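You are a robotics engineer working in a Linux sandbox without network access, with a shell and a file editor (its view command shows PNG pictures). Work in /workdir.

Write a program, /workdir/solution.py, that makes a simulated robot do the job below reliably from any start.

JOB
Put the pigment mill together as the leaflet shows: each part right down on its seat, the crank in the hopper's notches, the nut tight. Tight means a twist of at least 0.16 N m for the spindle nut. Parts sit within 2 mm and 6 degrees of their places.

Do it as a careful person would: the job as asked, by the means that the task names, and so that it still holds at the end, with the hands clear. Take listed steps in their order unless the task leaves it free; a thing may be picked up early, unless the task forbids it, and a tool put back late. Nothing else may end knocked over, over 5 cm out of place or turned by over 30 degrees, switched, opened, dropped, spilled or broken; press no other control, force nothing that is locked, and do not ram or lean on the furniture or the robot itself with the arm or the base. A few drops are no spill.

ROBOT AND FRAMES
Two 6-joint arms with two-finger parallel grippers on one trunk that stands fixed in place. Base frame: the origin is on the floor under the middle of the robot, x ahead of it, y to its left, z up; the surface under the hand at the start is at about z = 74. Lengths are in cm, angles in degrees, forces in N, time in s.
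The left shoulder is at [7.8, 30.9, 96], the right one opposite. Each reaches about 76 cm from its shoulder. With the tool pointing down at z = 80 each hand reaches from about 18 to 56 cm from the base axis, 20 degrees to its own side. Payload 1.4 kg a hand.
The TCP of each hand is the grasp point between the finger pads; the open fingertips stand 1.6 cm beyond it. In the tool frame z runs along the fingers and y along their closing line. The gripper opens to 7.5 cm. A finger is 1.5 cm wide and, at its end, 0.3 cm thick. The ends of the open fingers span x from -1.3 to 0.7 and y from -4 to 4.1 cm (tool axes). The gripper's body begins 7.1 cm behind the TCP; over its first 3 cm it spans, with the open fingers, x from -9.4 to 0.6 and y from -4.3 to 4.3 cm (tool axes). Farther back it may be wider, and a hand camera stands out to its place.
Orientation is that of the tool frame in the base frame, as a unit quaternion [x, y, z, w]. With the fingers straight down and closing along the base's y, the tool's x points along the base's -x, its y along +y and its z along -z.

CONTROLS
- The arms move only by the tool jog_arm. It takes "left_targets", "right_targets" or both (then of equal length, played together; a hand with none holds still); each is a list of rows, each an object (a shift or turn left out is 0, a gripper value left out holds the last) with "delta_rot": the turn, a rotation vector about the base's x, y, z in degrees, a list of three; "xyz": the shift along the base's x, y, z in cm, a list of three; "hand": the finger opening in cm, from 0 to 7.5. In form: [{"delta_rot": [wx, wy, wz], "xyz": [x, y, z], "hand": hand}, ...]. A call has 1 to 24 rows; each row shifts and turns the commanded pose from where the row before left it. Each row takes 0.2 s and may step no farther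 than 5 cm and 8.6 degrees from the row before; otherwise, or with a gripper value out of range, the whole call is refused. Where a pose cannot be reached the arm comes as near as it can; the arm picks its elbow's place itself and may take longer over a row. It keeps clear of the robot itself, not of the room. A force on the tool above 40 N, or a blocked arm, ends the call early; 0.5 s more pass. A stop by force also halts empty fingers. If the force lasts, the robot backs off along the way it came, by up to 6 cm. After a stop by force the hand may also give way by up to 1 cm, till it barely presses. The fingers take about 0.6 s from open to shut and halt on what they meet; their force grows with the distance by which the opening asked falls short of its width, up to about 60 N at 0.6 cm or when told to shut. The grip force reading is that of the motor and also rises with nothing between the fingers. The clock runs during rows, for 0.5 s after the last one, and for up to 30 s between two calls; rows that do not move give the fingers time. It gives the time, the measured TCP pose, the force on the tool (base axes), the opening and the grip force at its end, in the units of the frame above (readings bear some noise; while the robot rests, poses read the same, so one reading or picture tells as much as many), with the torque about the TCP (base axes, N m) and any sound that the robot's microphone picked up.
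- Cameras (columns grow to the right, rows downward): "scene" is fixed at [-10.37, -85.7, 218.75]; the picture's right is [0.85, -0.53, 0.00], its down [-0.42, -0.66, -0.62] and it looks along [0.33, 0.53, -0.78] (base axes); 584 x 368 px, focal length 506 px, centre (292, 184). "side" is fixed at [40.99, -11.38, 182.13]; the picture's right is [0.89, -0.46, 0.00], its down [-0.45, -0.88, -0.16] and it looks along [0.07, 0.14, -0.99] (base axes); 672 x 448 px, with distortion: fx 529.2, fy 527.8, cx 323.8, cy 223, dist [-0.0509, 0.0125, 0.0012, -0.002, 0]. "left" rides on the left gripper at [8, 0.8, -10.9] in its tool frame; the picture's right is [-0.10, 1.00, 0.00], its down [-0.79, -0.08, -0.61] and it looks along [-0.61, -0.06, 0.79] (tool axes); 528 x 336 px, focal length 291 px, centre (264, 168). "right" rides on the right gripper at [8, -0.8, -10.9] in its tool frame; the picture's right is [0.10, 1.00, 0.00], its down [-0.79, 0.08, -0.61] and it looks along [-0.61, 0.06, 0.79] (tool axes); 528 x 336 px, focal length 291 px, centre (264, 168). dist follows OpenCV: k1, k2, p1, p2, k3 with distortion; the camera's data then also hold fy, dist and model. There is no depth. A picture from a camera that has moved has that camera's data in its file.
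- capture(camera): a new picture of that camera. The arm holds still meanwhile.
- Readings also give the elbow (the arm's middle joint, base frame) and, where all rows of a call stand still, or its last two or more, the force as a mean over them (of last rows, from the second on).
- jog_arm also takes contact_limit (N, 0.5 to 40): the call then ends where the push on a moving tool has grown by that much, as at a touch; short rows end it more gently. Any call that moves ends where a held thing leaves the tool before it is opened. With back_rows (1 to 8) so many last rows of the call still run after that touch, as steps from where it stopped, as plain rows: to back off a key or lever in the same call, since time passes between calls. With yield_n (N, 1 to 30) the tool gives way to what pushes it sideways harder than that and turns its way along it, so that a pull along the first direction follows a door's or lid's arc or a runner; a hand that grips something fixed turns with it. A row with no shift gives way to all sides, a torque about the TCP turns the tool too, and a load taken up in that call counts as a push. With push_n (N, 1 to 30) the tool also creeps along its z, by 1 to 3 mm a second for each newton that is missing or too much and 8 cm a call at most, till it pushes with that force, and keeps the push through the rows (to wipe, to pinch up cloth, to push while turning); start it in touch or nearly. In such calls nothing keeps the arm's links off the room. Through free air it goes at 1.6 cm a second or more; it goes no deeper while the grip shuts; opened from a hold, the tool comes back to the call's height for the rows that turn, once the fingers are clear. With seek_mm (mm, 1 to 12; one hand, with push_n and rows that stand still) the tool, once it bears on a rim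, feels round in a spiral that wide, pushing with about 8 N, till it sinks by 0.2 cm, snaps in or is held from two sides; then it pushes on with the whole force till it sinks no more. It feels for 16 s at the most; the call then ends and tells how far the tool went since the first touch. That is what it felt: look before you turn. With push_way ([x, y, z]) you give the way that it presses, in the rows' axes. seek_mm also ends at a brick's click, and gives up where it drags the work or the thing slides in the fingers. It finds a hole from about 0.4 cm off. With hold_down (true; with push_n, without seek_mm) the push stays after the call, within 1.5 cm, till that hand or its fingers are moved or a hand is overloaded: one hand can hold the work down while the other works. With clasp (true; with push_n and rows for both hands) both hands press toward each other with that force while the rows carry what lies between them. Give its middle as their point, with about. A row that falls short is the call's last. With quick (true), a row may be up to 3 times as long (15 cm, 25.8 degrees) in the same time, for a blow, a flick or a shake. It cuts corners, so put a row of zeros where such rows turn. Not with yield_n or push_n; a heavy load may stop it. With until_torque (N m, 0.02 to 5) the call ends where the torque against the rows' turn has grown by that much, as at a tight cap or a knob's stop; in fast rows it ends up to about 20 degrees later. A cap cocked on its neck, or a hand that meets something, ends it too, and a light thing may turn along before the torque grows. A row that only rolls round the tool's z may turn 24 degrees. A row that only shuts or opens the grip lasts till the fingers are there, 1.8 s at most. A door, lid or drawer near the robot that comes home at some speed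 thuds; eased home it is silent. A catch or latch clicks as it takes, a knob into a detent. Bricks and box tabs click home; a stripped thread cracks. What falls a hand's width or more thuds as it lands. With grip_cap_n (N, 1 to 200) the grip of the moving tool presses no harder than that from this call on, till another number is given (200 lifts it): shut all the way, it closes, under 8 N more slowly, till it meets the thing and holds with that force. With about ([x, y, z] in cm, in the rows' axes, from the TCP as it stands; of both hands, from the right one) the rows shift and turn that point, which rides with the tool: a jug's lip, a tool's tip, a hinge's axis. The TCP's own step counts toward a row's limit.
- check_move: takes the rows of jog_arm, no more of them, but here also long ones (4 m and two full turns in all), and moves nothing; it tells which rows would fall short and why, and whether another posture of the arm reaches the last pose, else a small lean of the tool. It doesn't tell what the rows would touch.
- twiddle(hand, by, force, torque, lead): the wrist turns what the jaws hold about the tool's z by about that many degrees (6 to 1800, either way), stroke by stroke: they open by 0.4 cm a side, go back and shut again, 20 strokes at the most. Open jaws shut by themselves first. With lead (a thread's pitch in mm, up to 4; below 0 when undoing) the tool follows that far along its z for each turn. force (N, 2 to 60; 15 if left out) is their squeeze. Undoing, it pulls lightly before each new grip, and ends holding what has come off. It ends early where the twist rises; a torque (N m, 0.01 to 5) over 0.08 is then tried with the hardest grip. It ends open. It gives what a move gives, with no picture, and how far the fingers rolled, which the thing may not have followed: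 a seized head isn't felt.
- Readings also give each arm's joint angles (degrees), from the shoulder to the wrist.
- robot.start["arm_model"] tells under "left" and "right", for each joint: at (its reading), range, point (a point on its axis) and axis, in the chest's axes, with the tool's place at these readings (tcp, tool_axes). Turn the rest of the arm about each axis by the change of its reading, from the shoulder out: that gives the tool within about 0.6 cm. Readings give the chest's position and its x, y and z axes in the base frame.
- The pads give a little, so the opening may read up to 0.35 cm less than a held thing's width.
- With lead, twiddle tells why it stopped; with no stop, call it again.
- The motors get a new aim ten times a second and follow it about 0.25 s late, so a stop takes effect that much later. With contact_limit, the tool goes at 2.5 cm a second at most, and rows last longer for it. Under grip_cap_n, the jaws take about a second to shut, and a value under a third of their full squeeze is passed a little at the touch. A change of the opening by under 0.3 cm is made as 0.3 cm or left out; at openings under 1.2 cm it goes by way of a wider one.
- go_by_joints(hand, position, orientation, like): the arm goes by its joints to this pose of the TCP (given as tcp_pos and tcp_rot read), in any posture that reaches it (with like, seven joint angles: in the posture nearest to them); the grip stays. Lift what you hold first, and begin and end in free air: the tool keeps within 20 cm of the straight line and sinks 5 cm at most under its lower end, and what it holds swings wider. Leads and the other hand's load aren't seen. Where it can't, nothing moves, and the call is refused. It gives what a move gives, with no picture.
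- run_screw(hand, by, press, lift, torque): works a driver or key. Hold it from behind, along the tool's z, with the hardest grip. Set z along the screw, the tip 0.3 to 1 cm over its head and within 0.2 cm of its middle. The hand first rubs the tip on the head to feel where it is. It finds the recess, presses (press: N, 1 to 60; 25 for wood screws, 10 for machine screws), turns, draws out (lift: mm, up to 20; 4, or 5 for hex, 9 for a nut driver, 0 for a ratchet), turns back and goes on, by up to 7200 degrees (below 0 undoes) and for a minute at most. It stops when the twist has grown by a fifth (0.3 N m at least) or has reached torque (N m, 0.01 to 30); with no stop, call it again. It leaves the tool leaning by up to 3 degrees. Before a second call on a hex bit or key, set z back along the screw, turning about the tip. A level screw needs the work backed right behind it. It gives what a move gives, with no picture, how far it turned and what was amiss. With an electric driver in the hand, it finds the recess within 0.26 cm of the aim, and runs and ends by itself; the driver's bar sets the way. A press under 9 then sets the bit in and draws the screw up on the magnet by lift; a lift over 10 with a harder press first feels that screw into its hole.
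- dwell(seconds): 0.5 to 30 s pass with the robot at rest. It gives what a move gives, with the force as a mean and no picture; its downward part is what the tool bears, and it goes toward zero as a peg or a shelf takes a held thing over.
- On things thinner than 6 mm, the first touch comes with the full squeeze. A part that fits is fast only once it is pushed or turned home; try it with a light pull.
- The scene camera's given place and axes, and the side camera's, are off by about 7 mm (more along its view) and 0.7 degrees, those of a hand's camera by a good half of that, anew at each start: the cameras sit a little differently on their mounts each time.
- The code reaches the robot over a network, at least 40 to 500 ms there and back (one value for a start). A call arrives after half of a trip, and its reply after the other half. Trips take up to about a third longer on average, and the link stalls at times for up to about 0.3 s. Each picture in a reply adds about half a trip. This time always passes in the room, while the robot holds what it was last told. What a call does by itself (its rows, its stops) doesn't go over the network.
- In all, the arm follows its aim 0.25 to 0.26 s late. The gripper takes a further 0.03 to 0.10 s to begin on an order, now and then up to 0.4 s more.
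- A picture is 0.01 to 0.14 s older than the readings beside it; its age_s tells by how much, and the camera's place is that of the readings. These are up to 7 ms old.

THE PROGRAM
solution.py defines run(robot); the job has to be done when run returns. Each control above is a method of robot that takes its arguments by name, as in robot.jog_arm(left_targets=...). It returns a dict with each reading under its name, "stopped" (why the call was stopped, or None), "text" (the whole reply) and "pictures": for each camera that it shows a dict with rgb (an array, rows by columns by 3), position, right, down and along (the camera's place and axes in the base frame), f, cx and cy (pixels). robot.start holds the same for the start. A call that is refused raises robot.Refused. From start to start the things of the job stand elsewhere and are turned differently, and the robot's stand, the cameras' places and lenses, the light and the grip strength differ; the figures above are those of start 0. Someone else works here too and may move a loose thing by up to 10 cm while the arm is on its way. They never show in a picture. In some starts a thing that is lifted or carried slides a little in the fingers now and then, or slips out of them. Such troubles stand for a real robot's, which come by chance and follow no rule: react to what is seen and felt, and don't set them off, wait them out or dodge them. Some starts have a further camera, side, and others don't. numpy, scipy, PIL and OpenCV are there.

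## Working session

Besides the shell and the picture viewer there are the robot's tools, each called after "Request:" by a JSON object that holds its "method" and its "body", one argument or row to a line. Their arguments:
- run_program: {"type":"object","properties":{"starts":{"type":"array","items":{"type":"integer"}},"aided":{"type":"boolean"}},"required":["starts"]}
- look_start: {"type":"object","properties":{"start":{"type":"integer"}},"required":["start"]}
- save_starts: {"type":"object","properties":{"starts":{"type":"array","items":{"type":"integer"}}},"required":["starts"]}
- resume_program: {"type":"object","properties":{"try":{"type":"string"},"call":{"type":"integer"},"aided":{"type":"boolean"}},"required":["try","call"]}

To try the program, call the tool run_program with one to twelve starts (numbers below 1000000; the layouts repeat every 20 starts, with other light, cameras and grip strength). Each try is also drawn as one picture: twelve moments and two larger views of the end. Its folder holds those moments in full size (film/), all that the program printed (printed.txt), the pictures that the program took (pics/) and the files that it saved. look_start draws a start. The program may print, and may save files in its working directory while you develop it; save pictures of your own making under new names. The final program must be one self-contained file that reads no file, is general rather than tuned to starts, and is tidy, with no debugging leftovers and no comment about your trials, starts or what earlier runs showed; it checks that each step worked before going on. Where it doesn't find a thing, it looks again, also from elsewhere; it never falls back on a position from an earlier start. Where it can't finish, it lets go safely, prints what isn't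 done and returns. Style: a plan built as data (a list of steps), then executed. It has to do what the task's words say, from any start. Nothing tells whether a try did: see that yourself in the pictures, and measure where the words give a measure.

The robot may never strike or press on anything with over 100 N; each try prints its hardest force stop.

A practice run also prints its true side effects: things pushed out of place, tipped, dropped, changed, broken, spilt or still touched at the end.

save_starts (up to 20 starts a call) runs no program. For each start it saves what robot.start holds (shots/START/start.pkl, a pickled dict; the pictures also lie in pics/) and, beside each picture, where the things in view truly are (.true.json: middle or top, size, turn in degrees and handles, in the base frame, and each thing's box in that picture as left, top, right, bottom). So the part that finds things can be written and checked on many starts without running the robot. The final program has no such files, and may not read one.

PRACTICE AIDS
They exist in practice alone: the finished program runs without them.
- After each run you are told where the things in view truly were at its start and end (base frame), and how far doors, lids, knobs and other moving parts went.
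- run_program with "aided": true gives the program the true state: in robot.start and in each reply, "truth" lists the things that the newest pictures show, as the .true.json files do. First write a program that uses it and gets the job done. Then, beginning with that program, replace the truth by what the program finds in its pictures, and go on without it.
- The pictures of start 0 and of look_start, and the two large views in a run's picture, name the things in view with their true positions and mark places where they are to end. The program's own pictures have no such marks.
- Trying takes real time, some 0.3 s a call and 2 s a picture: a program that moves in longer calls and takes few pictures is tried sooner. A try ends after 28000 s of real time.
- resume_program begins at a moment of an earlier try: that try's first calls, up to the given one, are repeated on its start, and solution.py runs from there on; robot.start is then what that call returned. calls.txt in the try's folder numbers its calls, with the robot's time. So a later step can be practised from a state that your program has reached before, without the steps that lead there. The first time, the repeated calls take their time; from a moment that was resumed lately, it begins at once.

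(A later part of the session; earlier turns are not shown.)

```bash
cd /workdir/dev/src; cat a_geom.py b_shapes.py
```

```text
"""Puts the pigment mill together.

Both hand cameras fit the outlines of the parts to their pictures. One Kalman filter holds
the poses of all parts together with the errors of the arms, so every picture also
calibrates the arms. One hand carries a part while the other one watches from the side.
Units: cm, degrees. A part's frame has its origin in the middle of its underside.
"""
import contextlib
import itertools
import math
from dataclasses import dataclass, replace

import cv2
import numpy as np
from scipy.linalg import block_diag
from scipy.ndimage import gaussian_filter1d
from scipy.spatial.transform import Rotation

DEG = math.pi / 180
TABLE_Z, BOARD_THICKNESS = 74.0, 1.3
FARTHEST_X = 75.0                       # nothing farther ahead is within reach
GOOD_FIT, GOOD_FIND = 0.35, 0.45        # share of an outline that has to lie on edges
ENOUGH_EDGE = 30                        # samples of an outline in sight


# ---------------------------------------------------------------- geometry

def turn(vector):
    return cv2.Rodrigues(np.asarray(vector, float) * DEG)[0]


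def turn_of(R):
    return Rotation.from_matrix(R).as_rotvec() / DEG


def squared_up(R):
    u, _, v = np.linalg.svd(R)
    return u @ v


def pose(p=(0, 0, 0), R=np.eye(3)):
    T = np.eye(4)
    T[:3, :3], T[:3, 3] = R, p
    return T


def twist(x):
    return pose(x[:3], turn(x[3:]))


def twist_of(T):
    return np.r_[T[:3, 3], turn_of(T[:3, :3])]


def upright(p, yaw=0.0):
    return pose(p, turn((0, 0, yaw)))


def inv(T):
    return pose(-T[:3, :3].T @ T[:3, 3], T[:3, :3].T)


def apply(T, points):
    return np.asarray(points, float) @ T[:3, :3].T + T[:3, 3]


def between(A, B):
    """Shift and turn, in base axes, that lead from pose A to pose B."""
    return np.r_[B[:3, 3] - A[:3, 3], turn_of(B[:3, :3] @ A[:3, :3].T)]


def moved(T, step):
    return pose(T[:3, 3] + step[:3], turn(step[3:]) @ T[:3, :3])


def raised(T, height):
    return pose((0, 0, height)) @ T


def yaw_of(T):
    return math.atan2(T[1, 0] - T[0, 1], T[0, 0] + T[1, 1]) / DEG


def tilt_of(T):
    return math.acos(np.clip(T[2, 2], -1, 1)) / DEG


def leaning(T):
    """The rotation of a pose without its yaw."""
    return T[:3, :3] @ turn((0, 0, -yaw_of(T)))


def wrap(angle, period=360):
    return (angle + period / 2) % period - period / 2


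def norm(v):
    return float(np.linalg.norm(v))


def tool_axes(heading, lean):
    """Fingers that lean from straight down toward the heading; the camera trails behind."""
    return turn((0, 0, heading)) @ turn((0, -lean, 0)) @ np.diag([-1.0, 1.0, -1.0])


# ---------------------------------------------------------------- shapes
# An edge is an array of samples: a point and its tangent in each row.

SPACING = 0.3


def line(p, q, n=None):
    p, q = np.array(p, float), np.array(q, float)
    n = n or max(2, round(norm(q - p) / SPACING))
    along = (np.arange(n) + 0.8) / (n + 0.6)
    return np.c_[p + np.outer(along, q - p), np.tile((q - p) / norm(q - p), (n, 1))]


def ring(r, z, x=0.0, n=None):
    a = np.linspace(0, 2 * math.pi, n or int(np.clip(20 * r, 12, 72)), endpoint=False)
    return np.c_[x + r * np.cos(a), r * np.sin(a), 0 * a + z, -np.sin(a), np.cos(a), 0 * a]


def placed(T, edge):
    return np.c_[apply(T, edge[:, :3]), edge[:, 3:] @ T[:3, :3].T]


def corners(half):
    return [(half, half), (-half, half), (-half, -half), (half, -half)]


def square(half, z):
    c = corners(half)
    return np.vstack([line((*c[i - 1], z), (*c[i], z), 6) for i in range(4)])


def posts(half, z0, z1):
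    return np.vstack([line((*c, z0), (*c, z1), 3) for c in corners(half)])


class Block:
    def __init__(self, xs, half_y, zs):
        self.xs, self.half_y, self.zs = xs, half_y, zs

    def holds(self, P, grow):
        return ((P[..., 0] > self.xs[0] - grow) & (P[..., 0] < self.xs[1] + grow)
                & (abs(P[..., 1]) < self.half_y + grow)
                & (P[..., 2] > self.zs[0] - grow) & (P[..., 2] < self.zs[1] + grow))

    def silhouette(self, eye, hollow):
        return []


class Lathe:
    """A round (or square) solid, given by its (radius, height) profile from the bottom up."""

    def __init__(self, *profile, x=0.0, round=True):
        self.r, self.z = np.array(profile, float).T
        self.x, self.round = x, round

    def holds(self, P, grow):
        x, y = abs(P[..., 0] - self.x), abs(P[..., 1])
        r = np.sqrt(x * x + y * y) if self.round else np.maximum(x, y)
        return ((P[..., 2] > self.z[0] - grow) & (P[..., 2] < self.z[-1] + grow)
                & (r < np.interp(P[..., 2], self.z, self.r) + grow))

    def silhouette(self, eye, hollow):
        """The edges where a face turned toward the eye meets one turned away."""
        end = 99 if hollow else 0
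        r, z = np.r_[end, self.r, end], np.r_[self.z[0], self.z, self.z[-1]]
        dr, dz = np.diff(r), np.diff(z)
        edges = []
        for i in range(1, len(r) - 1):
            E = ring(r[i], z[i], self.x) if self.round else square(r[i], z[i])
            ray = eye - E[:, :3]
            outward = ray[:, 0] * E[:, 4] - ray[:, 1] * E[:, 3]
            below, above = (dz[k] * outward - dr[k] * ray[:, 2] for k in (i - 1, i))
            edges.append(E[below * above < 0])
        distance, bearing = math.hypot(eye[0] - self.x, eye[1]), math.atan2(eye[1], eye[0] - self.x)
        for i in range(1, len(r) - 2) if self.round and not hollow else ():
            at_eye = r[i] + dr[i] / dz[i] * (eye[2] - z[i])
            if dz[i] > 0.35 and abs(at_eye) < distance:
                for a in bearing + np.array([1, -1]) * math.acos(at_eye / distance):
                    edges.append(line(*[(self.x + r[k] * math.cos(a), r[k] * math.sin(a), z[k])
                                        for k in (i, i + 1)]))
        return edges


class Fingers:
    """Both fingers in the tool frame, as sections at the heights Z."""
    Z = (-6.2, -5.0, -2.5, -0.6, 0.6, 1.6)
    FAR_X = (-6.7, -5.84, -4.09, -2.58, -1.61, -0.44)
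    NEAR_X = (0.47, 0.49, 0.53, 0.56, 0.58, 0.6)
    INNER_Y = (0.25, 0.21, 0.12, 0.05, 0.01, -0.03)
    OUTER_Y = (2.9, 2.52, 1.41, 0.63, 0.46, 0.24)

    def __init__(self, opening):
        self.half = opening / 2

    def holds(self, P, grow):
        x, y, z = P[..., 0], abs(P[..., 1]) - self.half, P[..., 2]
        return ((z > -7.2) & (z < self.Z[-1] + grow) & (y > -grow) & (x < 0.6 + grow)
                & (x > np.interp(z, self.Z, self.FAR_X) - grow)
                & (y < np.interp(z, self.Z, self.OUTER_Y) + grow))

    def silhouette(self, eye, hollow):
        rims = [(self.NEAR_X, self.OUTER_Y), (self.FAR_X, self.INNER_Y)]
        return [line(*[(x[k], side * (self.half + y[k]), self.Z[k]) for k in (i, i + 1)])
                for side in (1, -1) for x, y in rims for i in range(1, 5)]


class Shape:
    """Solids, less the holes, plus the inserts; creases are edges that show from any side."""

    def __init__(self, solids, holes=(), inserts=(), creases=(), *, middle, radius):
        self.solids, self.holes, self.inserts = list(solids), list(holes), list(inserts)
        self.creases, self.middle, self.radius = list(creases), np.array(middle, float), radius

    def holds(self, P, grow):
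        inside = np.any([s.holds(P, grow) for s in self.solids], axis=0)
        for hole in self.holes:
            inside &= ~hole.holds(P, -grow)
        for insert in self.inserts:
            inside |= insert.holds(P, grow)
        return inside

    def outline(self, eye):
        edges = [e for s in self.solids + self.inserts + self.holes
                 for e in s.silhouette(eye, s in self.holes)]
        E = np.vstack(self.creases + edges)
        E = E[np.any([self.holds(E[:, :3] - (0, 0, sink), 0.08) for sink in (0, 0.08)], axis=0)]
        return E[np.unique(E.round(2), axis=0, return_index=True)[1]]

    def hides(self, P, eye, grow):
        """Which of the points lie behind this shape, seen from the eye."""
        length = np.linalg.norm(eye - P, axis=1)
        ray = (eye - P) / length[:, None]
        nearest = ((self.middle - P) * ray).sum(1)
        half = np.sqrt(np.maximum(self.radius ** 2 + nearest ** 2 - ((self.middle - P) ** 2).sum(1), 0))
        first, last = np.maximum(nearest - half, 0.05), np.minimum(nearest + half, length - 4)
        hit = last > first
        steps = first[hit, None] + (last - first)[hit, None] * np.linspace(0, 1, 70) ** 1.3
        hit[hit] = self.holds(P[hit, None] + ray[hit, None] * steps[..., None], grow).any(1)
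        return hit


class Toppled(Shape):
    """A shape that lies on its top or on its side. Its frame stays upright, on the surface under it."""

    def __init__(self, shape, rest):
        self.shape, self.rest, self.middle, self.radius = shape, rest, apply(rest, shape.middle), shape.radius

    def holds(self, P, grow):
        return self.shape.holds(apply(inv(self.rest), P), grow)

    def outline(self, eye):
        return placed(self.rest, self.shape.outline(apply(inv(self.rest), eye)))


HAND_BODY = [Block((-9.4, 0.6), 5.5, (-10.1, -7.1)), Block((-6.0, 2.8), 4.5, (-20.0, -10.1)),
             Block((2.8, 10.0), 2.2, (-13.5, -10.1))]


def hand_shape(opening):
    return Shape([Fingers(opening)] + HAND_BODY, middle=(0, 0, -9), radius=13.5)


def hand_points(opening):
    """Points all over a hand, for clearance checks."""
    fingers = np.vstack(Fingers(opening).silhouette(None, False))[:, :3]
    blocks = [np.mgrid[b.xs[0]:b.xs[1]:9j, -b.half_y:b.half_y:9j, b.zs[0]:b.zs[1]:5j].reshape(3, -1).T
              for b in HAND_BODY]
    return np.vstack([fingers] + blocks)


# ---------------------------------------------------------------- the kit
# Colours are relative to the surface around a part: log brightness, red - green, blue - green.

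@dataclass(frozen=True, eq=False)
class Model:
    name: str
    shape: Shape
    symmetry: int                  # the turn after which it looks the same (0: any)
    spots: np.ndarray              # points on its top ...
    colour: tuple                  # ... and their colour
    surround: np.ndarray           # points on the surface around it


MILL = Model(
    "mill base",
    Shape([Lathe((5.75, 0), (5.75, 0.78), (5.56, 0.92), (2.35, 2.0), (2.02, 3.05), (4.97, 4.18), (4.97, 5.37))],
          [Lathe((4.67, 4.64), (4.67, 5.5))],
          [Lathe((0.8, 4), (0.8, 5.58), (0.6, 5.8), round=False), Lathe((0.38, 5.8), (0.38, 13.72), (0.14, 14.12))],
          [ring(4.97, 5.37), ring(4.67, 5.37), ring(4.67, 4.64),
           square(0.8, 4.64), square(0.8, 5.58), posts(0.8, 4.64, 5.58)], middle=(0, 0, 6), radius=8.6),
    90, ring(3.5, 4.7, n=10), (-0.3, -0.29, 0.64), ring(9.0, 0, n=15))
BEDSTONE = Model(
    "bedstone",
    Shape([Lathe((2.69, 0), (2.79, 0.11), (2.79, 1.89), (2.68, 2.0))],
          [Lathe((0.82, -1), (0.82, 1.87), (0.95, 2.0), (0.95, 2.1), round=False)], [],
          [ring(2.79, 1.89), square(0.82, 1.87)], middle=(0, 0, 1), radius=3.1),
    90, ring(2.0, 2.0, n=10), (-0.2, -0.16, 0.31), ring(4.6, 0, n=15))
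RUNNER = Model(
    "runner stone",
    Shape([Lathe((2.69, 0), (2.79, 0.1), (2.79, 2.09), (2.68, 2.22)),
           Lathe((0.9, 2.0), (0.9, 2.85), (0.77, 3.0), round=False)],
          [Lathe((0.39, -1), (0.39, 3.1))], [],
          [ring(2.79, 2.09), square(0.9, 2.22), square(0.9, 2.85), posts(0.9, 2.22, 2.85), ring(0.39, 3.0)],
          middle=(0, 0, 1.2), radius=3.2),
    90, ring(2.0, 2.2, n=10), (0.33, -0.11, 0.14), ring(4.6, 0, n=15))
HOPPER = Model(
    "copper hopper",
    Shape([Lathe((2.62, 0), (2.86, 3.41))],
          [Lathe((2.42, 0.25), (2.69, 3.55)), Block((-9, 9), 0.88, (2.86, 9)), Block((-0.89, 0.89), 0.89, (-1, 2))],
          [], [ring(2.68, 3.41), square(0.89, 0.25)]
          + [line((x, y, 2.86), (x, y, 3.41), 6) for x in (2.53, 2.71, -2.53, -2.71) for y in (0.88, -0.88)]
          + [line((x, -0.7, 2.86), (x, 0.7, 2.86), 5) for x in (2.68, -2.68)], middle=(0, 0, 1.7), radius=3.4),
    180, ring(2.0, 2.4, n=10), (-1.05, 0.6, -0.4), ring(4.8, 0, n=15))
CRANK = Model(
    "crank",
    Shape([Block((-4.78, 7.36), 0.74, (0, 0.74)), Lathe((1.57, 0.13), (1.57, 0.94), (1.4, 1.13), x=-4.78),
           Lathe((0.73, 0.74), (0.87, 2.83), (0.74, 3.75), (0.42, 3.98), x=6.52)],
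          [Lathe((0.42, -1), (0.42, 0.9))], [],
          [line((-3.4, y, z), (7.36, y, z), 24) for y in (0.74, -0.74) for z in (0, 0.74)]
          + [line((7.36, -0.74, z), (7.36, 0.74, z), 4) for z in (0, 0.74)]
          + [line((7.36, y, 0), (7.36, y, 0.74), 3) for y in (0.74, -0.74)]
          + [ring(1.57, 0.94, -4.78), ring(0.42, 0.74)], middle=(0.6, 0, 1.5), radius=7.6),
    360, np.vstack([ring(0.9, 1.1, -4.78, 4), line((-3, 0, 0.7), (5.5, 0, 0.7), 6)]), (-0.85, -0.13, 0.32),
    np.vstack([line((-5, y, -0.5), (6, y, -0.5), 7) for y in (3, -3)]))
NUT = Model(
    "spindle nut",
    Shape([Lathe((0.79, 0), (0.79, 0.45), (1.57, 0.55), (1.57, 1.36), (1.5, 1.5))], [Lathe((0.39, -1), (0.39, 1.6))],
          [], [ring(1.5, 1.5), ring(0.39, 1.5), ring(1.57, 0.55), ring(0.79, 0.45), ring(0.79, 0), ring(0.39, 0)],
          middle=(0, 0, 0.8), radius=1.9),
    0, ring(1.05, 1.5, n=10), (-0.9, 0.24, -0.54), ring(3.0, 0, n=15))

# A nut that has fallen may lie upside down, or on its rim with its top toward -x.
FLIPPED_NUT = replace(NUT, shape=Toppled(NUT.shape, pose((0, 0, 1.5), turn((0, 180, 0)))), spots=ring(1.2, 1, n=10))
NUT_ON_RIM = replace(NUT, shape=Toppled(NUT.shape, pose((1, 0, 1.57), turn((0, -90, 0)))), symmetry=360,
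                     spots=placed(pose((0, 0, 1.57), turn((0, 90, 0))), ring(1.1, 0, n=10)))
```

```bash
cd /workdir/dev/src; cat d_world.py
```

```text
# ---------------------------------------------------------------- what is known of the world

def adjoint(T):
    """Maps a twist in the frame T to one in base axes, about the base's origin."""
    A = np.zeros((6, 6))
    A[:3, :3] = A[3:, 3:] = T[:3, :3]
    A[:3, 3:] = np.cross(T[:3, 3], T[:3, :3], axis=0) * DEG
    return A


def at_point(twists, point):
    """Twists about the base's origin (columns) as shifts of a point and turns."""
    return np.vstack([twists[:3] + np.cross(twists[3:] * DEG, point, axis=0), twists[3:]])


class Frame:
    """A pose relative to a parent frame; six entries of the filter's state are its errors, in the parent's axes."""

    def __init__(self, world, parent, local, spread):
        self.world, self.parent, self.local = world, parent, local
        self.slots = world.enlist(self, np.zeros(6))
        self.loosen(spread)

    def pose(self):
        return self.parent.pose() @ self.local if self.parent else self.local

    def axes(self):
        """Maps a twist in its own axes to one in its parent's."""
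        return adjoint(pose(R=self.local[:3, :3]))

    def jacobian(self):
        J = self.parent.jacobian() if self.parent else np.zeros((6, len(self.world.doubt)))
        J[:, self.slots] += adjoint(self.pose()) @ self.axes().T
        return J

    def correct(self, errors):
        self.local = moved(self.local, errors)

    def loosen(self, spread):
        """Adds doubt, given along and about its own axes."""
        self.world.doubt[np.ix_(self.slots, self.slots)] += self.axes() * np.square(spread) @ self.axes().T

    def put(self, parent, T, spread):
        """Forget all about this frame: it is near pose T."""
        self.parent, self.local = parent, inv(parent.pose()) @ T
        self.world.doubt[self.slots] = self.world.doubt[:, self.slots] = 0
        self.loosen(spread)

    def hand_over(self, parent, spread):
        """From now on this frame moves with another parent."""
        relative = self.world.sensitivity(self, parent)
        self.parent, self.local = parent, inv(parent.pose()) @ self.pose()
        change = np.eye(len(self.world.doubt))
        change[self.slots] = self.axes() @ relative
        self.world.doubt = change @ self.world.doubt @ change.T
        self.loosen(spread)


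class Part(Frame):
    """Has a model for each way that it can lie, the upright one first."""

    def __init__(self, world, *models):
        super().__init__(world, None, np.eye(4), np.zeros(6))
        self.models, self.model, self.name, self.known = models, models[0], models[0].name, False

    @property
    def shape(self):
        return self.model.shape


@dataclass
class Find:
    """A place where a part may be, and how well the picture bears that out."""
    score: float
    model: Model = None
    pose: np.ndarray = None
    spread: tuple = None
    fit: Fit = None


class Arm:
    """The tool frame: the pose that the motors report, corrected by errors of the joints."""
    OFFSET = np.array([1.2, 1.2, 1.2, 3.0, 3.0, 3.0])    # fixed for a run
    PLAY = np.array([0.2, 0.25, 0.25, 0.5, 0.5, 0.5])    # changes with posture and load

    def __init__(self, world, name, start):
        self.world, self.name = world, name
        model, chest = start["arm_model"][name], pose(start["chest position"], np.array(start["chest axes"]).T)
        self.joints = [i for i, axis in enumerate(model["axis"]) if norm(axis) > 0.5]
        self.zero, self.range = (np.array(model[key], float)[self.joints] for key in ("at", "range"))
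        self.points = apply(chest, model["point"])[self.joints]
        self.axes = [chest[:3, :3] @ model["axis"][i] / norm(model["axis"][i]) for i in self.joints]
        self.tool = chest @ pose(model["tcp"], squared_up(np.array(model["tool_axes"]).T))
        self.errors = np.zeros(12)
        self.slots = world.enlist(self, np.r_[self.OFFSET, self.PLAY])
        self.angles = self.zero
        self.read(start)
        data = start["pictures"][name]
        lens = pose(data["position"], squared_up(np.array([data["right"], data["down"], data["along"]]).T))
        self.camera = Frame(world, self, inv(self.reported) @ lens, (0.3, 0.3, 0.5, 0.4, 0.4, 0.4))

    def read(self, reply):
        name = self.name
        angles = np.array(reply[name + "_joint angles"], float)[self.joints]
        self.travel, self.angles = norm(angles - self.angles), angles
        self.reported = pose(reply[name + "_tcp_pos"], Rotation.from_quat(reply[name + "_tcp_rot"]).as_matrix())
        self.opening = reply[name + "_grip_width"]
        self.force, self.torque = np.array(reply[name + "_wrist_force"]), np.array(reply[name + "_wrist_torque"])
        self.shape, self.cache = hand_shape(self.opening), None
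        if self.travel > 0.15:
            self.forget_play(math.exp(-0.01 - self.travel / 80))

    def forget_play(self, kept):
        play, doubt = self.slots[6:], self.world.doubt
        doubt[play] *= kept
        doubt[:, play] *= kept
        doubt[play, play] += (1 - kept ** 2) * self.PLAY ** 2
        self.correct(np.r_[np.zeros(6), (kept - 1) * self.errors[6:]])

    def give_way(self):
        """The joints may have yielded to a load."""
        self.world.doubt[self.slots[6:], self.slots[6:]] += 2 * self.PLAY ** 2

    def forward(self, angles):
        """The tool's pose at these joint angles, and its twists (about the origin) for each joint."""
        T, points, axes = np.eye(4), [], []
        for point, axis, angle in zip(self.points, self.axes, angles - self.zero):
            points.append(apply(T, point))
            axes.append(T[:3, :3] @ axis)
            R = turn(axis * angle)
            T = T @ pose(point - R @ point, R)
        return T @ self.tool, np.c_[np.cross(points, axes) * DEG, axes].T

    def solve(self, target, margin=4.0, start=None):
        """Joint readings at which the tool truly has the target pose; None if out of reach."""
        target, errors = target @ inv(self.state()[2]), self.errors[:6] + self.errors[6:]
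        limits = self.range + (margin, -margin)
        limits[2, 0] += 3 * margin          # the elbow is never stretched out
        angles, scale = self.angles if start is None else start, np.array([1, 1, 1, 0.3, 0.3, 0.3])
        for _ in range(25):
            T, J = self.forward(angles + errors)
            miss, J = between(T, target) * scale, at_point(J, T[:3, 3]) * scale[:, None]
            if norm(miss) < 0.003:
                return angles
            step = np.linalg.solve(J.T @ J + 1e-4 * np.eye(6), J.T @ miss)
            angles = np.clip(angles + step * min(1, 25 / np.abs(step).max()), *limits.T)
        return None

    def state(self):
        if self.cache is None:
            T, J = self.forward(self.angles + self.errors[:6] + self.errors[6:])
            rounding = inv(self.forward(self.angles)[0]) @ self.reported
            self.cache = T @ rounding, J, rounding
        return self.cache

    def pose(self):
        return self.state()[0]

    def jacobian(self):
        J = np.zeros((6, len(self.world.doubt)))
        J[:, self.slots] = np.tile(self.state()[1], 2)
        return J

    def correct(self, errors):
        self.errors, self.cache = self.errors + errors, None


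class World:
    """An error-state Kalman filter over both arms, their cameras, the board and the parts."""
    FINE, ROUGH = (0.015, 0.015, 0.015, 0.15, 0.15, 0.15), (0.3, 0.3, 0.3, 5, 5, 15)     # trust in a fit

    def __init__(self, start):
        self.members, self.doubt = [], np.zeros((0, 0))
        self.arms = [Arm(self, name, start) for name in ("left", "right")]
        self.board = Frame(self, None, pose((0, 0, TABLE_Z + 1)), (0, 0, 1.5, 0, 0, 0))
        self.parts = {model.name: Part(self, model) for model in (MILL, BEDSTONE, RUNNER, HOPPER, CRANK)}
        self.parts[NUT.name] = Part(self, NUT, FLIPPED_NUT, NUT_ON_RIM)

    def read(self, reply):
        for arm in self.arms:
            arm.read(reply)

    def enlist(self, member, spread):
        self.members.append(member)
        self.doubt = block_diag(self.doubt, np.diag(np.square(spread)))
        return np.arange(len(self.doubt) - len(spread), len(self.doubt))

    def sensitivity(self, frame, other):
        """How the frame's pose relative to the other one, in its own axes, depends on the state."""
        return adjoint(inv(frame.pose())) @ (frame.jacobian() - other.jacobian())

    def doubt_between(self, frame, other):
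        H = self.sensitivity(frame, other)
        return H @ self.doubt @ H.T

    def hidden(self, P, eye, but):
        """Which of the points (base frame) lie behind a hand or a known part."""
        hidden = np.zeros(len(P), bool)
        for thing in self.arms + [part for part in self.parts.values() if part.known]:
            if thing not in but:
                back = inv(thing.pose())
                hidden |= thing.shape.hides(apply(back, P), apply(back, eye), 0.12 if thing in self.arms else 0.04)
        return hidden

    def stacked(self, thing):
        """A part with all that sits on it."""
        above = [part for part in self.parts.values() if part.parent is thing and thing not in self.arms]
        return [thing] + [member for part in above for member in self.stacked(part)]

    def visible_edges(self, thing, camera, picture):
        """A function from the thing's pose in the camera to its edge samples in plain sight."""
        lens, members = camera.pose(), self.stacked(thing)
        shapes = [(member.shape, inv(member.pose()) @ thing.pose()) for member in members]

        def edges_at(T):
            eye = inv(T)[:3, 3]
            E = np.vstack([placed(inv(into), shape.outline(apply(into, eye))) for shape, into in shapes])
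            P = apply(T, E[:, :3])
            E = E[picture.shows(picture.project(P)) & (P[:, 2] > 3)]
            for shape, into in shapes if thing not in self.arms else ():
                E = E[~shape.hides(apply(into, E[:, :3]), apply(into, eye), -0.04)]
            return E[~self.hidden(apply(lens @ T, E[:, :3]), lens[:3, 3], members)]

        return edges_at

    def fit(self, thing, camera, picture, extra=np.zeros(6)):
        return picture.fit(inv(camera.pose()) @ thing.pose(), self.visible_edges(thing, camera, picture),
                           self.doubt_between(thing, camera) + np.diag(np.square(extra)))

    def absorb(self, thing, camera, fit, error=FINE):
        damping = np.linalg.inv(np.eye(6) + fit.information * np.square(error))
        information, pull, total = damping @ fit.information, damping @ fit.pull, np.zeros(len(self.doubt))
        for _ in range(3):
            H = self.sensitivity(thing, camera)
            gain = self.doubt @ H.T @ np.linalg.inv(np.eye(6) + information @ H @ self.doubt @ H.T)
            miss = twist_of(inv(thing.pose()) @ camera.pose() @ fit.pose)
            step = gain @ (pull + information @ (miss + H @ total)) - total
            total += step
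            for member in self.members:
                member.correct(step[member.slots])
        self.doubt -= gain @ information @ H @ self.doubt
        self.doubt = (self.doubt + self.doubt.T) / 2

    def centre(self, part, base):
        """Takes in that a part is on the axis of another."""
        T = inv(base.pose()) @ part.pose()
        T[:2, 3] = 0
        self.absorb(part, base, Fit(T, np.diag([2e3, 2e3, 0, 0, 0, 0]), np.zeros(6)))

    def line_up(self, part, camera, picture):
        """While the camera's place is vague, takes no more from a part than roughly where it is."""
        if np.trace(self.doubt_between(part, camera)[:3, :3]) > 0.6 ** 2:
            fit = self.fit(part, camera, picture, (0, 0, 0, 0, 0, 6))
            if fit.score > GOOD_FIT:
                self.absorb(part, camera, fit, self.ROUGH)

    def check_yaw(self, part, camera, picture):
        """Tries a round part at all its yaws, in case it was first seen from too far to tell."""
        local, symmetry, doubt = part.local, part.model.symmetry, (0, 0, 0, 0, 0, 6)

        def score(yaw):
            part.local = local @ upright((0, 0, 0), yaw)
            return self.fit(part, camera, picture, doubt).score + 0.015 * (yaw == 0)

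        if 0 < symmetry < 360:
            part.local = local @ upright((0, 0, 0), max(range(-symmetry // 2, symmetry // 2, 15), key=score))
            part.loosen(doubt)

    def sharpen_yaw(self, part, camera, picture):
        """Sets a part's yaw by edges that are too short to count in a fit, like the sides of notches."""
        yaws, edges_at = np.arange(-15, 15.1, 1.5), self.visible_edges(part, camera, picture)
        poses = [inv(camera.pose()) @ part.pose() @ upright((0, 0, 0), yaw) for yaw in yaws]
        merits = np.array([picture.yaw_merit(T, edges_at(T)) for T in poses])
        best = yaws[merits.argmax()]
        if abs(best) > 2 and merits.max() > 1.4 * merits[abs(yaws - best) > 4].max():
            part.local = part.local @ upright((0, 0, 0), best)
            part.loosen((0, 0, 0, 0, 0, 2))
            self.track(part, camera, picture)

    def track(self, thing, camera, picture, slacks=(), arm=None):
        """Corrects the state by the thing's edges. It may be off by one of the slacks: the arm's fault, if given.

        Returns True if it is there, False if it is not, None if the picture cannot tell.
        """
        fit = self.fit(thing, camera, picture)
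        for slack in slacks if fit.samples >= ENOUGH_EDGE else ():
            shifted = self.fit(thing, camera, picture, slack)
            if shifted.score > max(fit.score + 0.06, GOOD_FIND) and shifted.surprise < 16:
                fit = shifted
                if arm:
                    arm.give_way()
                else:
                    thing.loosen(slack)
            if fit.score > GOOD_FIND:
                break
        if fit.score > GOOD_FIT:
            self.absorb(thing, camera, fit)
            return True
        return False if fit.samples >= ENOUGH_EDGE else None

    def search(self, part, camera, picture):
        """Looks for a part anywhere on or beside the board. If it is not in the picture, nothing changes."""
        before, upright_model = (part.model, part.parent, part.local, self.doubt.copy()), part.models[0]
        flat = (1.0, 1.0, 0.5, 1.5, 1.5, 8) if upright_model is CRANK else (0.6, 0.6, 0.02, 0.15, 0.15, 8)
        strayed, last_yaw = part.parent is not None, yaw_of(part.pose())

        def attempt(model, T, spread):
            part.model = model
            part.put(self.board, T, spread)
            fit = self.fit(part, camera, picture)
            return Find(fit.score * picture.colour_match(model, fit.pose[None])[0] ** 0.2, model, T, spread, fit)

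        def best_of(finds):
            return max(finds, key=lambda find: find.score, default=Find(0))

        def scan(model, level, spread):
            rest = self.board.pose() @ upright((0, 0, level), last_yaw)
            best = best_of(attempt(model, T, spread) for T in picture.candidates(model, camera.pose(), rest))
            if best.score > 0.1 and model.symmetry:
                yaws = [0] if model is CRANK else range(-model.symmetry // 2, model.symmetry // 2, 15)
                best = best_of(attempt(model, best.pose @ upright((0, 0, 0), yaw), spread) for yaw in yaws)
                yaw = yaw_of(inv(best.pose) @ camera.pose() @ best.fit.pose)
                best = attempt(model, best.pose @ upright((0, 0, 0), yaw), spread)
            return best

        best = best_of(scan(model, 0.5 * (model is CRANK), flat) for model in (part.models if strayed else [part.model]))
        if strayed:
            beside = best_of(scan(model, -BOARD_THICKNESS, flat) for model in part.models)
            best = beside if beside.score > best.score + 0.04 else best
        if strayed and best.score < GOOD_FIND:
            best = scan(upright_model, 0, (1.0, 1.0, 0.8, 10, 10, 8))
        if best.score < GOOD_FIND:
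            part.model, part.parent, part.local, self.doubt = before
            return False
        part.model, part.known = best.model, True
        part.put(self.board, best.pose, best.spread)
        self.absorb(part, camera, best.fit)
        return True
```

```bash
cd /workdir/dev/src; cat c_vision.py e_motion.py g_plan.py
```

```text
# ---------------------------------------------------------------- pictures

@dataclass
class Fit:
    """A shape's pose in the camera, what the edges tell about it, and how well they agree."""
    pose: np.ndarray
    information: np.ndarray = None
    pull: np.ndarray = None
    score: float = 0.0
    samples: int = 0
    surprise: float = 0.0          # squared distance from the expected pose, in standard deviations


class Picture:
    LAST_ROW = 268                 # the gripper's rail fills the picture from here down

    def __init__(self, data):
        self.rgb = data["rgb"].astype(np.float32)
        self.f, self.centre = data["f"], np.array([data["cx"], data["cy"]]) - 0.5
        self.height, self.width = self.rgb.shape[:2]
        self.edge_maps = None

    def project(self, P):
        return self.centre + self.f * P[..., :2] / np.maximum(P[..., 2:], 0.5)

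    def shows(self, uv):
        return (uv > 3).all(-1) & (uv < (self.width - 4, self.LAST_ROW)).all(-1)

    def sample(self, uv):
        uv = uv.astype(np.float32)
        return cv2.remap(self.rgb, uv[..., 0], uv[..., 1], cv2.INTER_LINEAR, borderMode=cv2.BORDER_REPLICATE)

    def marks(self, T, E):
        """Pixels and normals of edge samples, and how the pixels move with a twist of the shape."""
        P = apply(T, E[:, :3])
        uv = self.project(P)
        slope = np.concatenate([np.tile(self.f * np.eye(2), (len(P), 1, 1)), (self.centre - uv)[..., None]], 2)
        slope = slope / np.maximum(P[:, 2], 0.5)[:, None, None] @ T[:3, :3]
        tangent = (slope @ E[:, 3:, None])[..., 0]
        normal = tangent[:, ::-1] * (-1, 1) / (np.linalg.norm(tangent, axis=1, keepdims=True) + 1e-9)
        return uv, normal, np.concatenate([slope, np.cross(E[:, None, :3], slope) * DEG], 2)

    def nearest_edges(self, uv, normal, reach):
        """Offset to the best edge along each normal, and a weight for its strength."""
        offsets = np.arange(-2 * reach - 2, 2 * reach + 2.01, 0.5)
        across, along = uv[:, None] + offsets[:, None] * normal[:, None], normal[:, None, ::-1] * (1, -1)
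        profile = sum(self.sample(across + k * along) for k in (-1.3, 0, 1.3)) / 3
        rise = 2 * np.linalg.norm(gaussian_filter1d(profile, 1.3, axis=1, order=1), axis=2)
        strength = rise / (rise + 0.08 * (gaussian_filter1d(profile.mean(2), 3, axis=1) + 30))
        peak = np.zeros(rise.shape, bool)
        peak[:, 2:-2] = (rise[:, 2:-2] >= rise[:, 1:-3]) & (rise[:, 2:-2] > rise[:, 3:-1])
        merit = peak * strength ** 2 * np.exp(-0.5 * (offsets / reach) ** 2)
        i, k = np.arange(len(uv)), merit.argmax(1).clip(1, len(offsets) - 2)
        a, b, c = rise[i, k - 1], rise[i, k], rise[i, k + 1]
        offset = offsets[k] + 0.25 * np.clip((a - c) / np.minimum(a - 2 * b + c, -1e-6), -1, 1)
        return offset, np.clip((strength[i, k] - 0.2) / 0.35, 0, 1) * (merit[i, k] > 0) * self.shows(uv)

    def edge_map(self, uv, normal):
        """How much blurred edge with the given normal there is at the pixels."""
        if self.edge_maps is None:
            smooth = cv2.GaussianBlur(self.rgb, (0, 0), 0.8)
            gx, gy = cv2.Sobel(smooth, -1, 1, 0) / 8, cv2.Sobel(smooth, -1, 0, 1) / 8
            xx, xy, yy = (gx * gx).sum(2), (gx * gy).sum(2), (gy * gy).sum(2)
            rise, angle = np.sqrt(xx + yy), 0.5 * np.arctan2(2 * xy, xx - yy)
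            strength = (rise / (rise + 0.06 * (cv2.GaussianBlur(smooth.mean(2), (0, 0), 1.5) + 30))) ** 2
            maps = np.array([strength * (np.cos(angle - k * math.pi / 12) ** 2) ** 6 for k in range(12)])
            self.edge_maps = np.array([cv2.GaussianBlur(m, (0, 0), 2.0) - 0.7 * cv2.GaussianBlur(m, (0, 0), 5.0)
                                       for m in maps])
        way = np.rint(np.arctan2(normal[:, 1], normal[:, 0]) * 12 / math.pi).astype(int) % 12
        u, v = np.rint(uv[..., 0]).astype(int), np.rint(uv[..., 1]).astype(int)
        return self.edge_maps[way, v.clip(0, self.height - 1), u.clip(0, self.width - 1)] * self.shows(uv)

    def guesses(self, T, E, doubt):
        """Twists, drawn from the doubt about pose T, that bring the edges near ones in the picture."""
        uv, normal, motion = self.marks(T, E[::1 + len(E) // 90])
        blur = np.einsum("nai,ij,naj->n", motion, doubt, motion).mean() ** 0.5
        if blur < 1.0:
            return [np.zeros(6)]
        rng = np.random.default_rng(0)

        def draw(spread, count):
            values, axes = np.linalg.eigh(spread)
            return rng.normal(size=(count, 6)) * np.sqrt(np.maximum(values, 0)) @ axes.T

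        def merit(twists):
            return self.edge_map(uv + np.einsum("nai,ki->kna", motion, twists), normal).mean(1)

        def distinct(twists, count):
            twists, chosen = twists[np.argsort(-merit(twists))[:400]], []
            while len(twists) and len(chosen) < count:
                chosen.append(twists[0])
                apart = twists - twists[0]
                twists = twists[np.einsum("ki,ij,kj->k", apart, metric, apart) > 2.5 ** 2]
            return chosen

        metric = np.einsum("nai,naj->ij", motion, motion) / len(uv)
        near = np.linalg.solve(np.eye(6) + doubt @ metric / 1.5 ** 2, doubt)
        found = distinct(draw(2 * doubt, int(np.clip(150 * blur ** 1.5, 400, 12000))), 10)
        for _ in range(2):
            found = distinct(np.vstack([z + draw(near, 150) for z in found]), 6)
        return [np.zeros(6)] + found[:4]

    def refine(self, T, edges_at, doubt, start, reaches):
        """Robust least squares of the edge offsets, held to pose T by the doubt about it."""
        z = start
        for i, reach in enumerate(reaches):
            if i % 4 == 0:
                E = edges_at(T @ twist(z))
            if len(E) < 8:
                return Fit(T)
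            seen = T @ twist(z)
            uv, normal, motion = self.marks(seen, E)
            offset, strength = self.nearest_edges(uv, normal, reach)
            A = (normal[:, None] @ motion)[:, 0]
            weight = strength / (1 + (2 * offset / reach) ** 2) / (0.6 * reach) ** 2
            information, pull = A.T @ (A * weight[:, None]), A.T @ (weight * offset)
            last, z = z, np.linalg.solve(np.eye(6) + doubt @ information, doubt @ (pull + information @ z))
        agreement = strength * np.exp(-(offset / 0.8) ** 2)
        surprise = last @ np.linalg.solve(doubt + 1e-5 * np.eye(6), last)
        return Fit(seen, information, pull, (agreement.sum() - 0.25 * surprise) / (len(E) + 10), len(E), surprise)

    def fit(self, T, edges_at, doubt):
        E = edges_at(T)
        if len(E) < 8:
            return Fit(T)
        tries = [self.refine(T, lambda _: E, doubt, z, (2.5, 2, 1.5, 1.2)) for z in self.guesses(T, E, doubt)]
        best = max(tries, key=lambda fit: fit.score)
        return self.refine(T, edges_at, doubt, twist_of(inv(T) @ best.pose), (1.5, 1.5, 1.2, 1, 1, 1, 1))

    def yaw_merit(self, T, E):
        """How many of the edge samples that move with the shape's yaw lie on edges in the picture."""
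        if len(E) < 8:
            return 0.0
        uv, normal, motion = self.marks(T, E)
        offset, strength = self.nearest_edges(uv, normal, 1.2)
        return (strength ** 2 * np.exp(-offset ** 2)) @ (abs((normal[:, None] @ motion)[:, 0, 5]) > 0.08)

    def colour_match(self, model, poses):
        """For poses of a part in the camera: how well its top shows the part's colour (0 to 1)."""
        def colours(points):
            P = np.einsum("kij,nj->kni", poses[:, :3, :3], points[:, :3]) + poses[:, None, :3, 3]
            c = np.log(self.sample(self.project(P)) + 8)
            return np.stack([c.mean(2), c[..., 0] - c[..., 1], c[..., 2] - c[..., 1]], 2)

        contrast = colours(model.spots) - np.median(colours(model.surround), axis=1)[:, None]
        tolerance = np.array([0.25, 0.08, 0.08]) + np.array([0.35, 0.25, 0.25]) * np.abs(model.colour)
        return np.exp(-0.5 * (((contrast - model.colour) / tolerance) ** 2).sum(2)).mean(1)

    def candidates(self, model, camera, rest):
        """Poses at the height of the pose `rest` where the colours fit the part."""
        uv = np.mgrid[4:self.width - 4:3, 4:self.LAST_ROW:3].reshape(2, -1).T
        rays = np.c_[(uv - self.centre) / self.f, np.ones(len(uv))] @ camera[:3, :3].T
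        rays = rays[rays[:, 2] < -0.2]
        places = camera[:3, 3] + rays * ((rest[2, 3] - camera[2, 3]) / rays[:, 2:])
        places = places[(np.linalg.norm(places - camera[:3, 3], axis=1) < 55) & (places[:, 0] < FARTHEST_X)]
        if not len(places):
            return []
        yaws = range(0, 360, 10) if model is CRANK else [0]
        poses = np.concatenate([np.tile(upright((0, 0, 0), yaw) @ rest, (len(places), 1, 1)) for yaw in yaws])
        poses[:, :3, 3] = np.tile(places, (len(yaws), 1))
        match = np.concatenate([self.colour_match(model, inv(camera) @ T) for T in np.split(poses, len(yaws))])
        found = []
        while match.max() > 0.3 and len(found) < 5:
            found.append(poses[match.argmax()])
            match[np.linalg.norm(poses[:, :3, 3] - found[-1][:3, 3], axis=1) < 2.5] = 0
        if model is CRANK:
            found += [T @ upright((1.0, 0, 0), 180) for T in found]
        return found


# ---------------------------------------------------------------- moving

class Trouble(Exception):
    """A step did not work out."""


class Hand:
    """Moves one arm. Its joints trail their commands, so it closes in on a pose in several moves."""
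    FRICTION = np.array([0.1, 0.26, 0.26, 0.6, 0.55, 0.55])     # how far each joint trails
    OPEN = 7.5

    def __init__(self, robot, world, arm):
        self.robot, self.world, self.arm, self.name = robot, world, arm, arm.name
        self.side = 1 if arm.name == "left" else -1
        self.aim = arm.angles

    def pose(self):
        return self.arm.pose()

    def heading(self):
        """Where the fingers lean to."""
        x, y = self.pose()[:2, 1]
        return math.atan2(-x, y) / DEG

    def lean(self):
        return 180 - tilt_of(self.pose())

    def bearing(self, point):
        """The heading from the shoulder to a point."""
        x, y = (point - self.arm.points[0])[:2]
        return math.atan2(y, x) / DEG

    def jog(self, rows, **options):
        """Plays the rows; tells why they were stopped, if they were."""
        for first in range(0, len(rows), 24):
            reply = self.robot.jog_arm(**{self.name + "_targets": rows[first:first + 24]}, **options)
            self.world.read(reply)
            if reply["stopped"]:
                return reply["stopped"]
        return None

    def grip(self, opening, force=200):
        stopped = self.jog([{"hand": float(opening)}, {}], grip_cap_n=force)
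        if stopped and opening == 0:
            raise Trouble(f"the {self.name} hand was stopped while closing: {stopped}")

    def glide(self, path, **options):
        """Moves through true tool poses, a row for each, adding each joint's friction the way that it turns."""
        arm, rows = self.arm, []
        angles, lead = arm.angles, np.clip(self.aim - arm.angles, -self.FRICTION, self.FRICTION)
        command = arm.forward(angles + lead)[0]
        for target in path:
            goal = arm.solve(target, margin=0.5, start=angles)
            if goal is None:
                raise Trouble(f"the {self.name} hand cannot reach {target[:3, 3].round(1)}")
            way = goal - angles
            lead = lead + np.clip(np.abs(way) / 0.12, 0, 1) ** 2 * (np.sign(way) * self.FRICTION - lead)
            before, command, angles = command, arm.forward(goal + lead)[0], goal
            step = between(before, command)
            count = math.ceil(max(norm(step[:3]) / 4.8, norm(step[3:]) / 8.4, 0.5))
            rows += [{"xyz": (step[:3] / count).tolist(), "delta_rot": (step[3:] / count).tolist()}] * count
        stopped = self.jog(rows, **options)
        self.aim = arm.angles if stopped else angles + lead
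        return stopped

    def step_to(self, target, pace=2.5):
        start = self.pose()
        step = between(start, target)
        count = max(1, math.ceil(norm(step[:3]) / pace), math.ceil(norm(step[3:]) / min(6, 3 * pace)))
        stopped = self.glide([moved(start, step * (k + 1) / count) for k in range(count)])
        if stopped:
            raise Trouble(f"the {self.name} hand was stopped: {stopped}")

    def move(self, target, tolerance=1.5, point=(0, 0, 0), pace=2.5, tries=8):
        """Brings the tool to the target, till a point of it (tool frame) is within the tolerance."""
        for _ in range(tries):
            miss = between(self.pose() @ pose(point), target @ pose(point))
            if norm(miss[:3] * (1, 1, 0.5)) < tolerance and norm(miss[3:]) < 0.5 + 3 * tolerance:
                return
            self.step_to(target, pace)

    def travel(self, target, height, tolerance=1.5):
        """Goes to the target by way of a safe height."""
        if norm((target - self.pose())[:2, 3]) > 3:
            for T in (self.pose(), target):
                over = raised(T, max(0.0, height - T[2, 3]))
                for _ in range(8):
                    if self.reaches(over):
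                        break
                    over = pose(turn((0, 0, self.bearing(over[:3, 3]))) @ (-1.5, 0, 0)) @ over
                self.move(over)
        self.move(target, tolerance)

    def reaches(self, *targets):
        return all(self.arm.solve(T) is not None for T in targets)

    def picture(self):
        """Takes a picture once both arms are at rest; their wrists creep on after a move."""
        for _ in range(3):
            if max(arm.travel for arm in self.world.arms) > 0.5:
                self.jog([{}])
        return Picture(self.robot.capture(camera=self.name)["pictures"][self.name])



# ---------------------------------------------------------------- the plan

PLAN = [
    ("find the parts", Job.survey),
    ("seat the bedstone on the square boss", Job.stack, BEDSTONE),
    ("lay the runner stone on the bedstone", Job.stack, RUNNER),
    ("seat the hopper on the runner's square", Job.stack, HOPPER),
    ("lay the crank in the hopper's notches", Job.stack, CRANK),
    ("screw the nut onto the spindle", Job.screw_nut, 0.17),
    ("turn the crank as the leaflet shows it", Job.straighten_crank),
    ("tighten the nut", Job.screw_nut, 0),
    ("check that all parts sit right", Job.inspect),
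]


def run(robot):
    job, to_do = Job(robot), list(PLAN)
    try:
        while to_do:
            _, action, *arguments = to_do[0]
            action(job, *arguments)
            to_do.pop(0)
        print("The mill is put together.")
    except (Trouble, robot.Refused) as trouble:
        print(f"Stopped: {trouble}. Not done: {'; '.join(step[0] for step in to_do)}.")
    job.withdraw()
```

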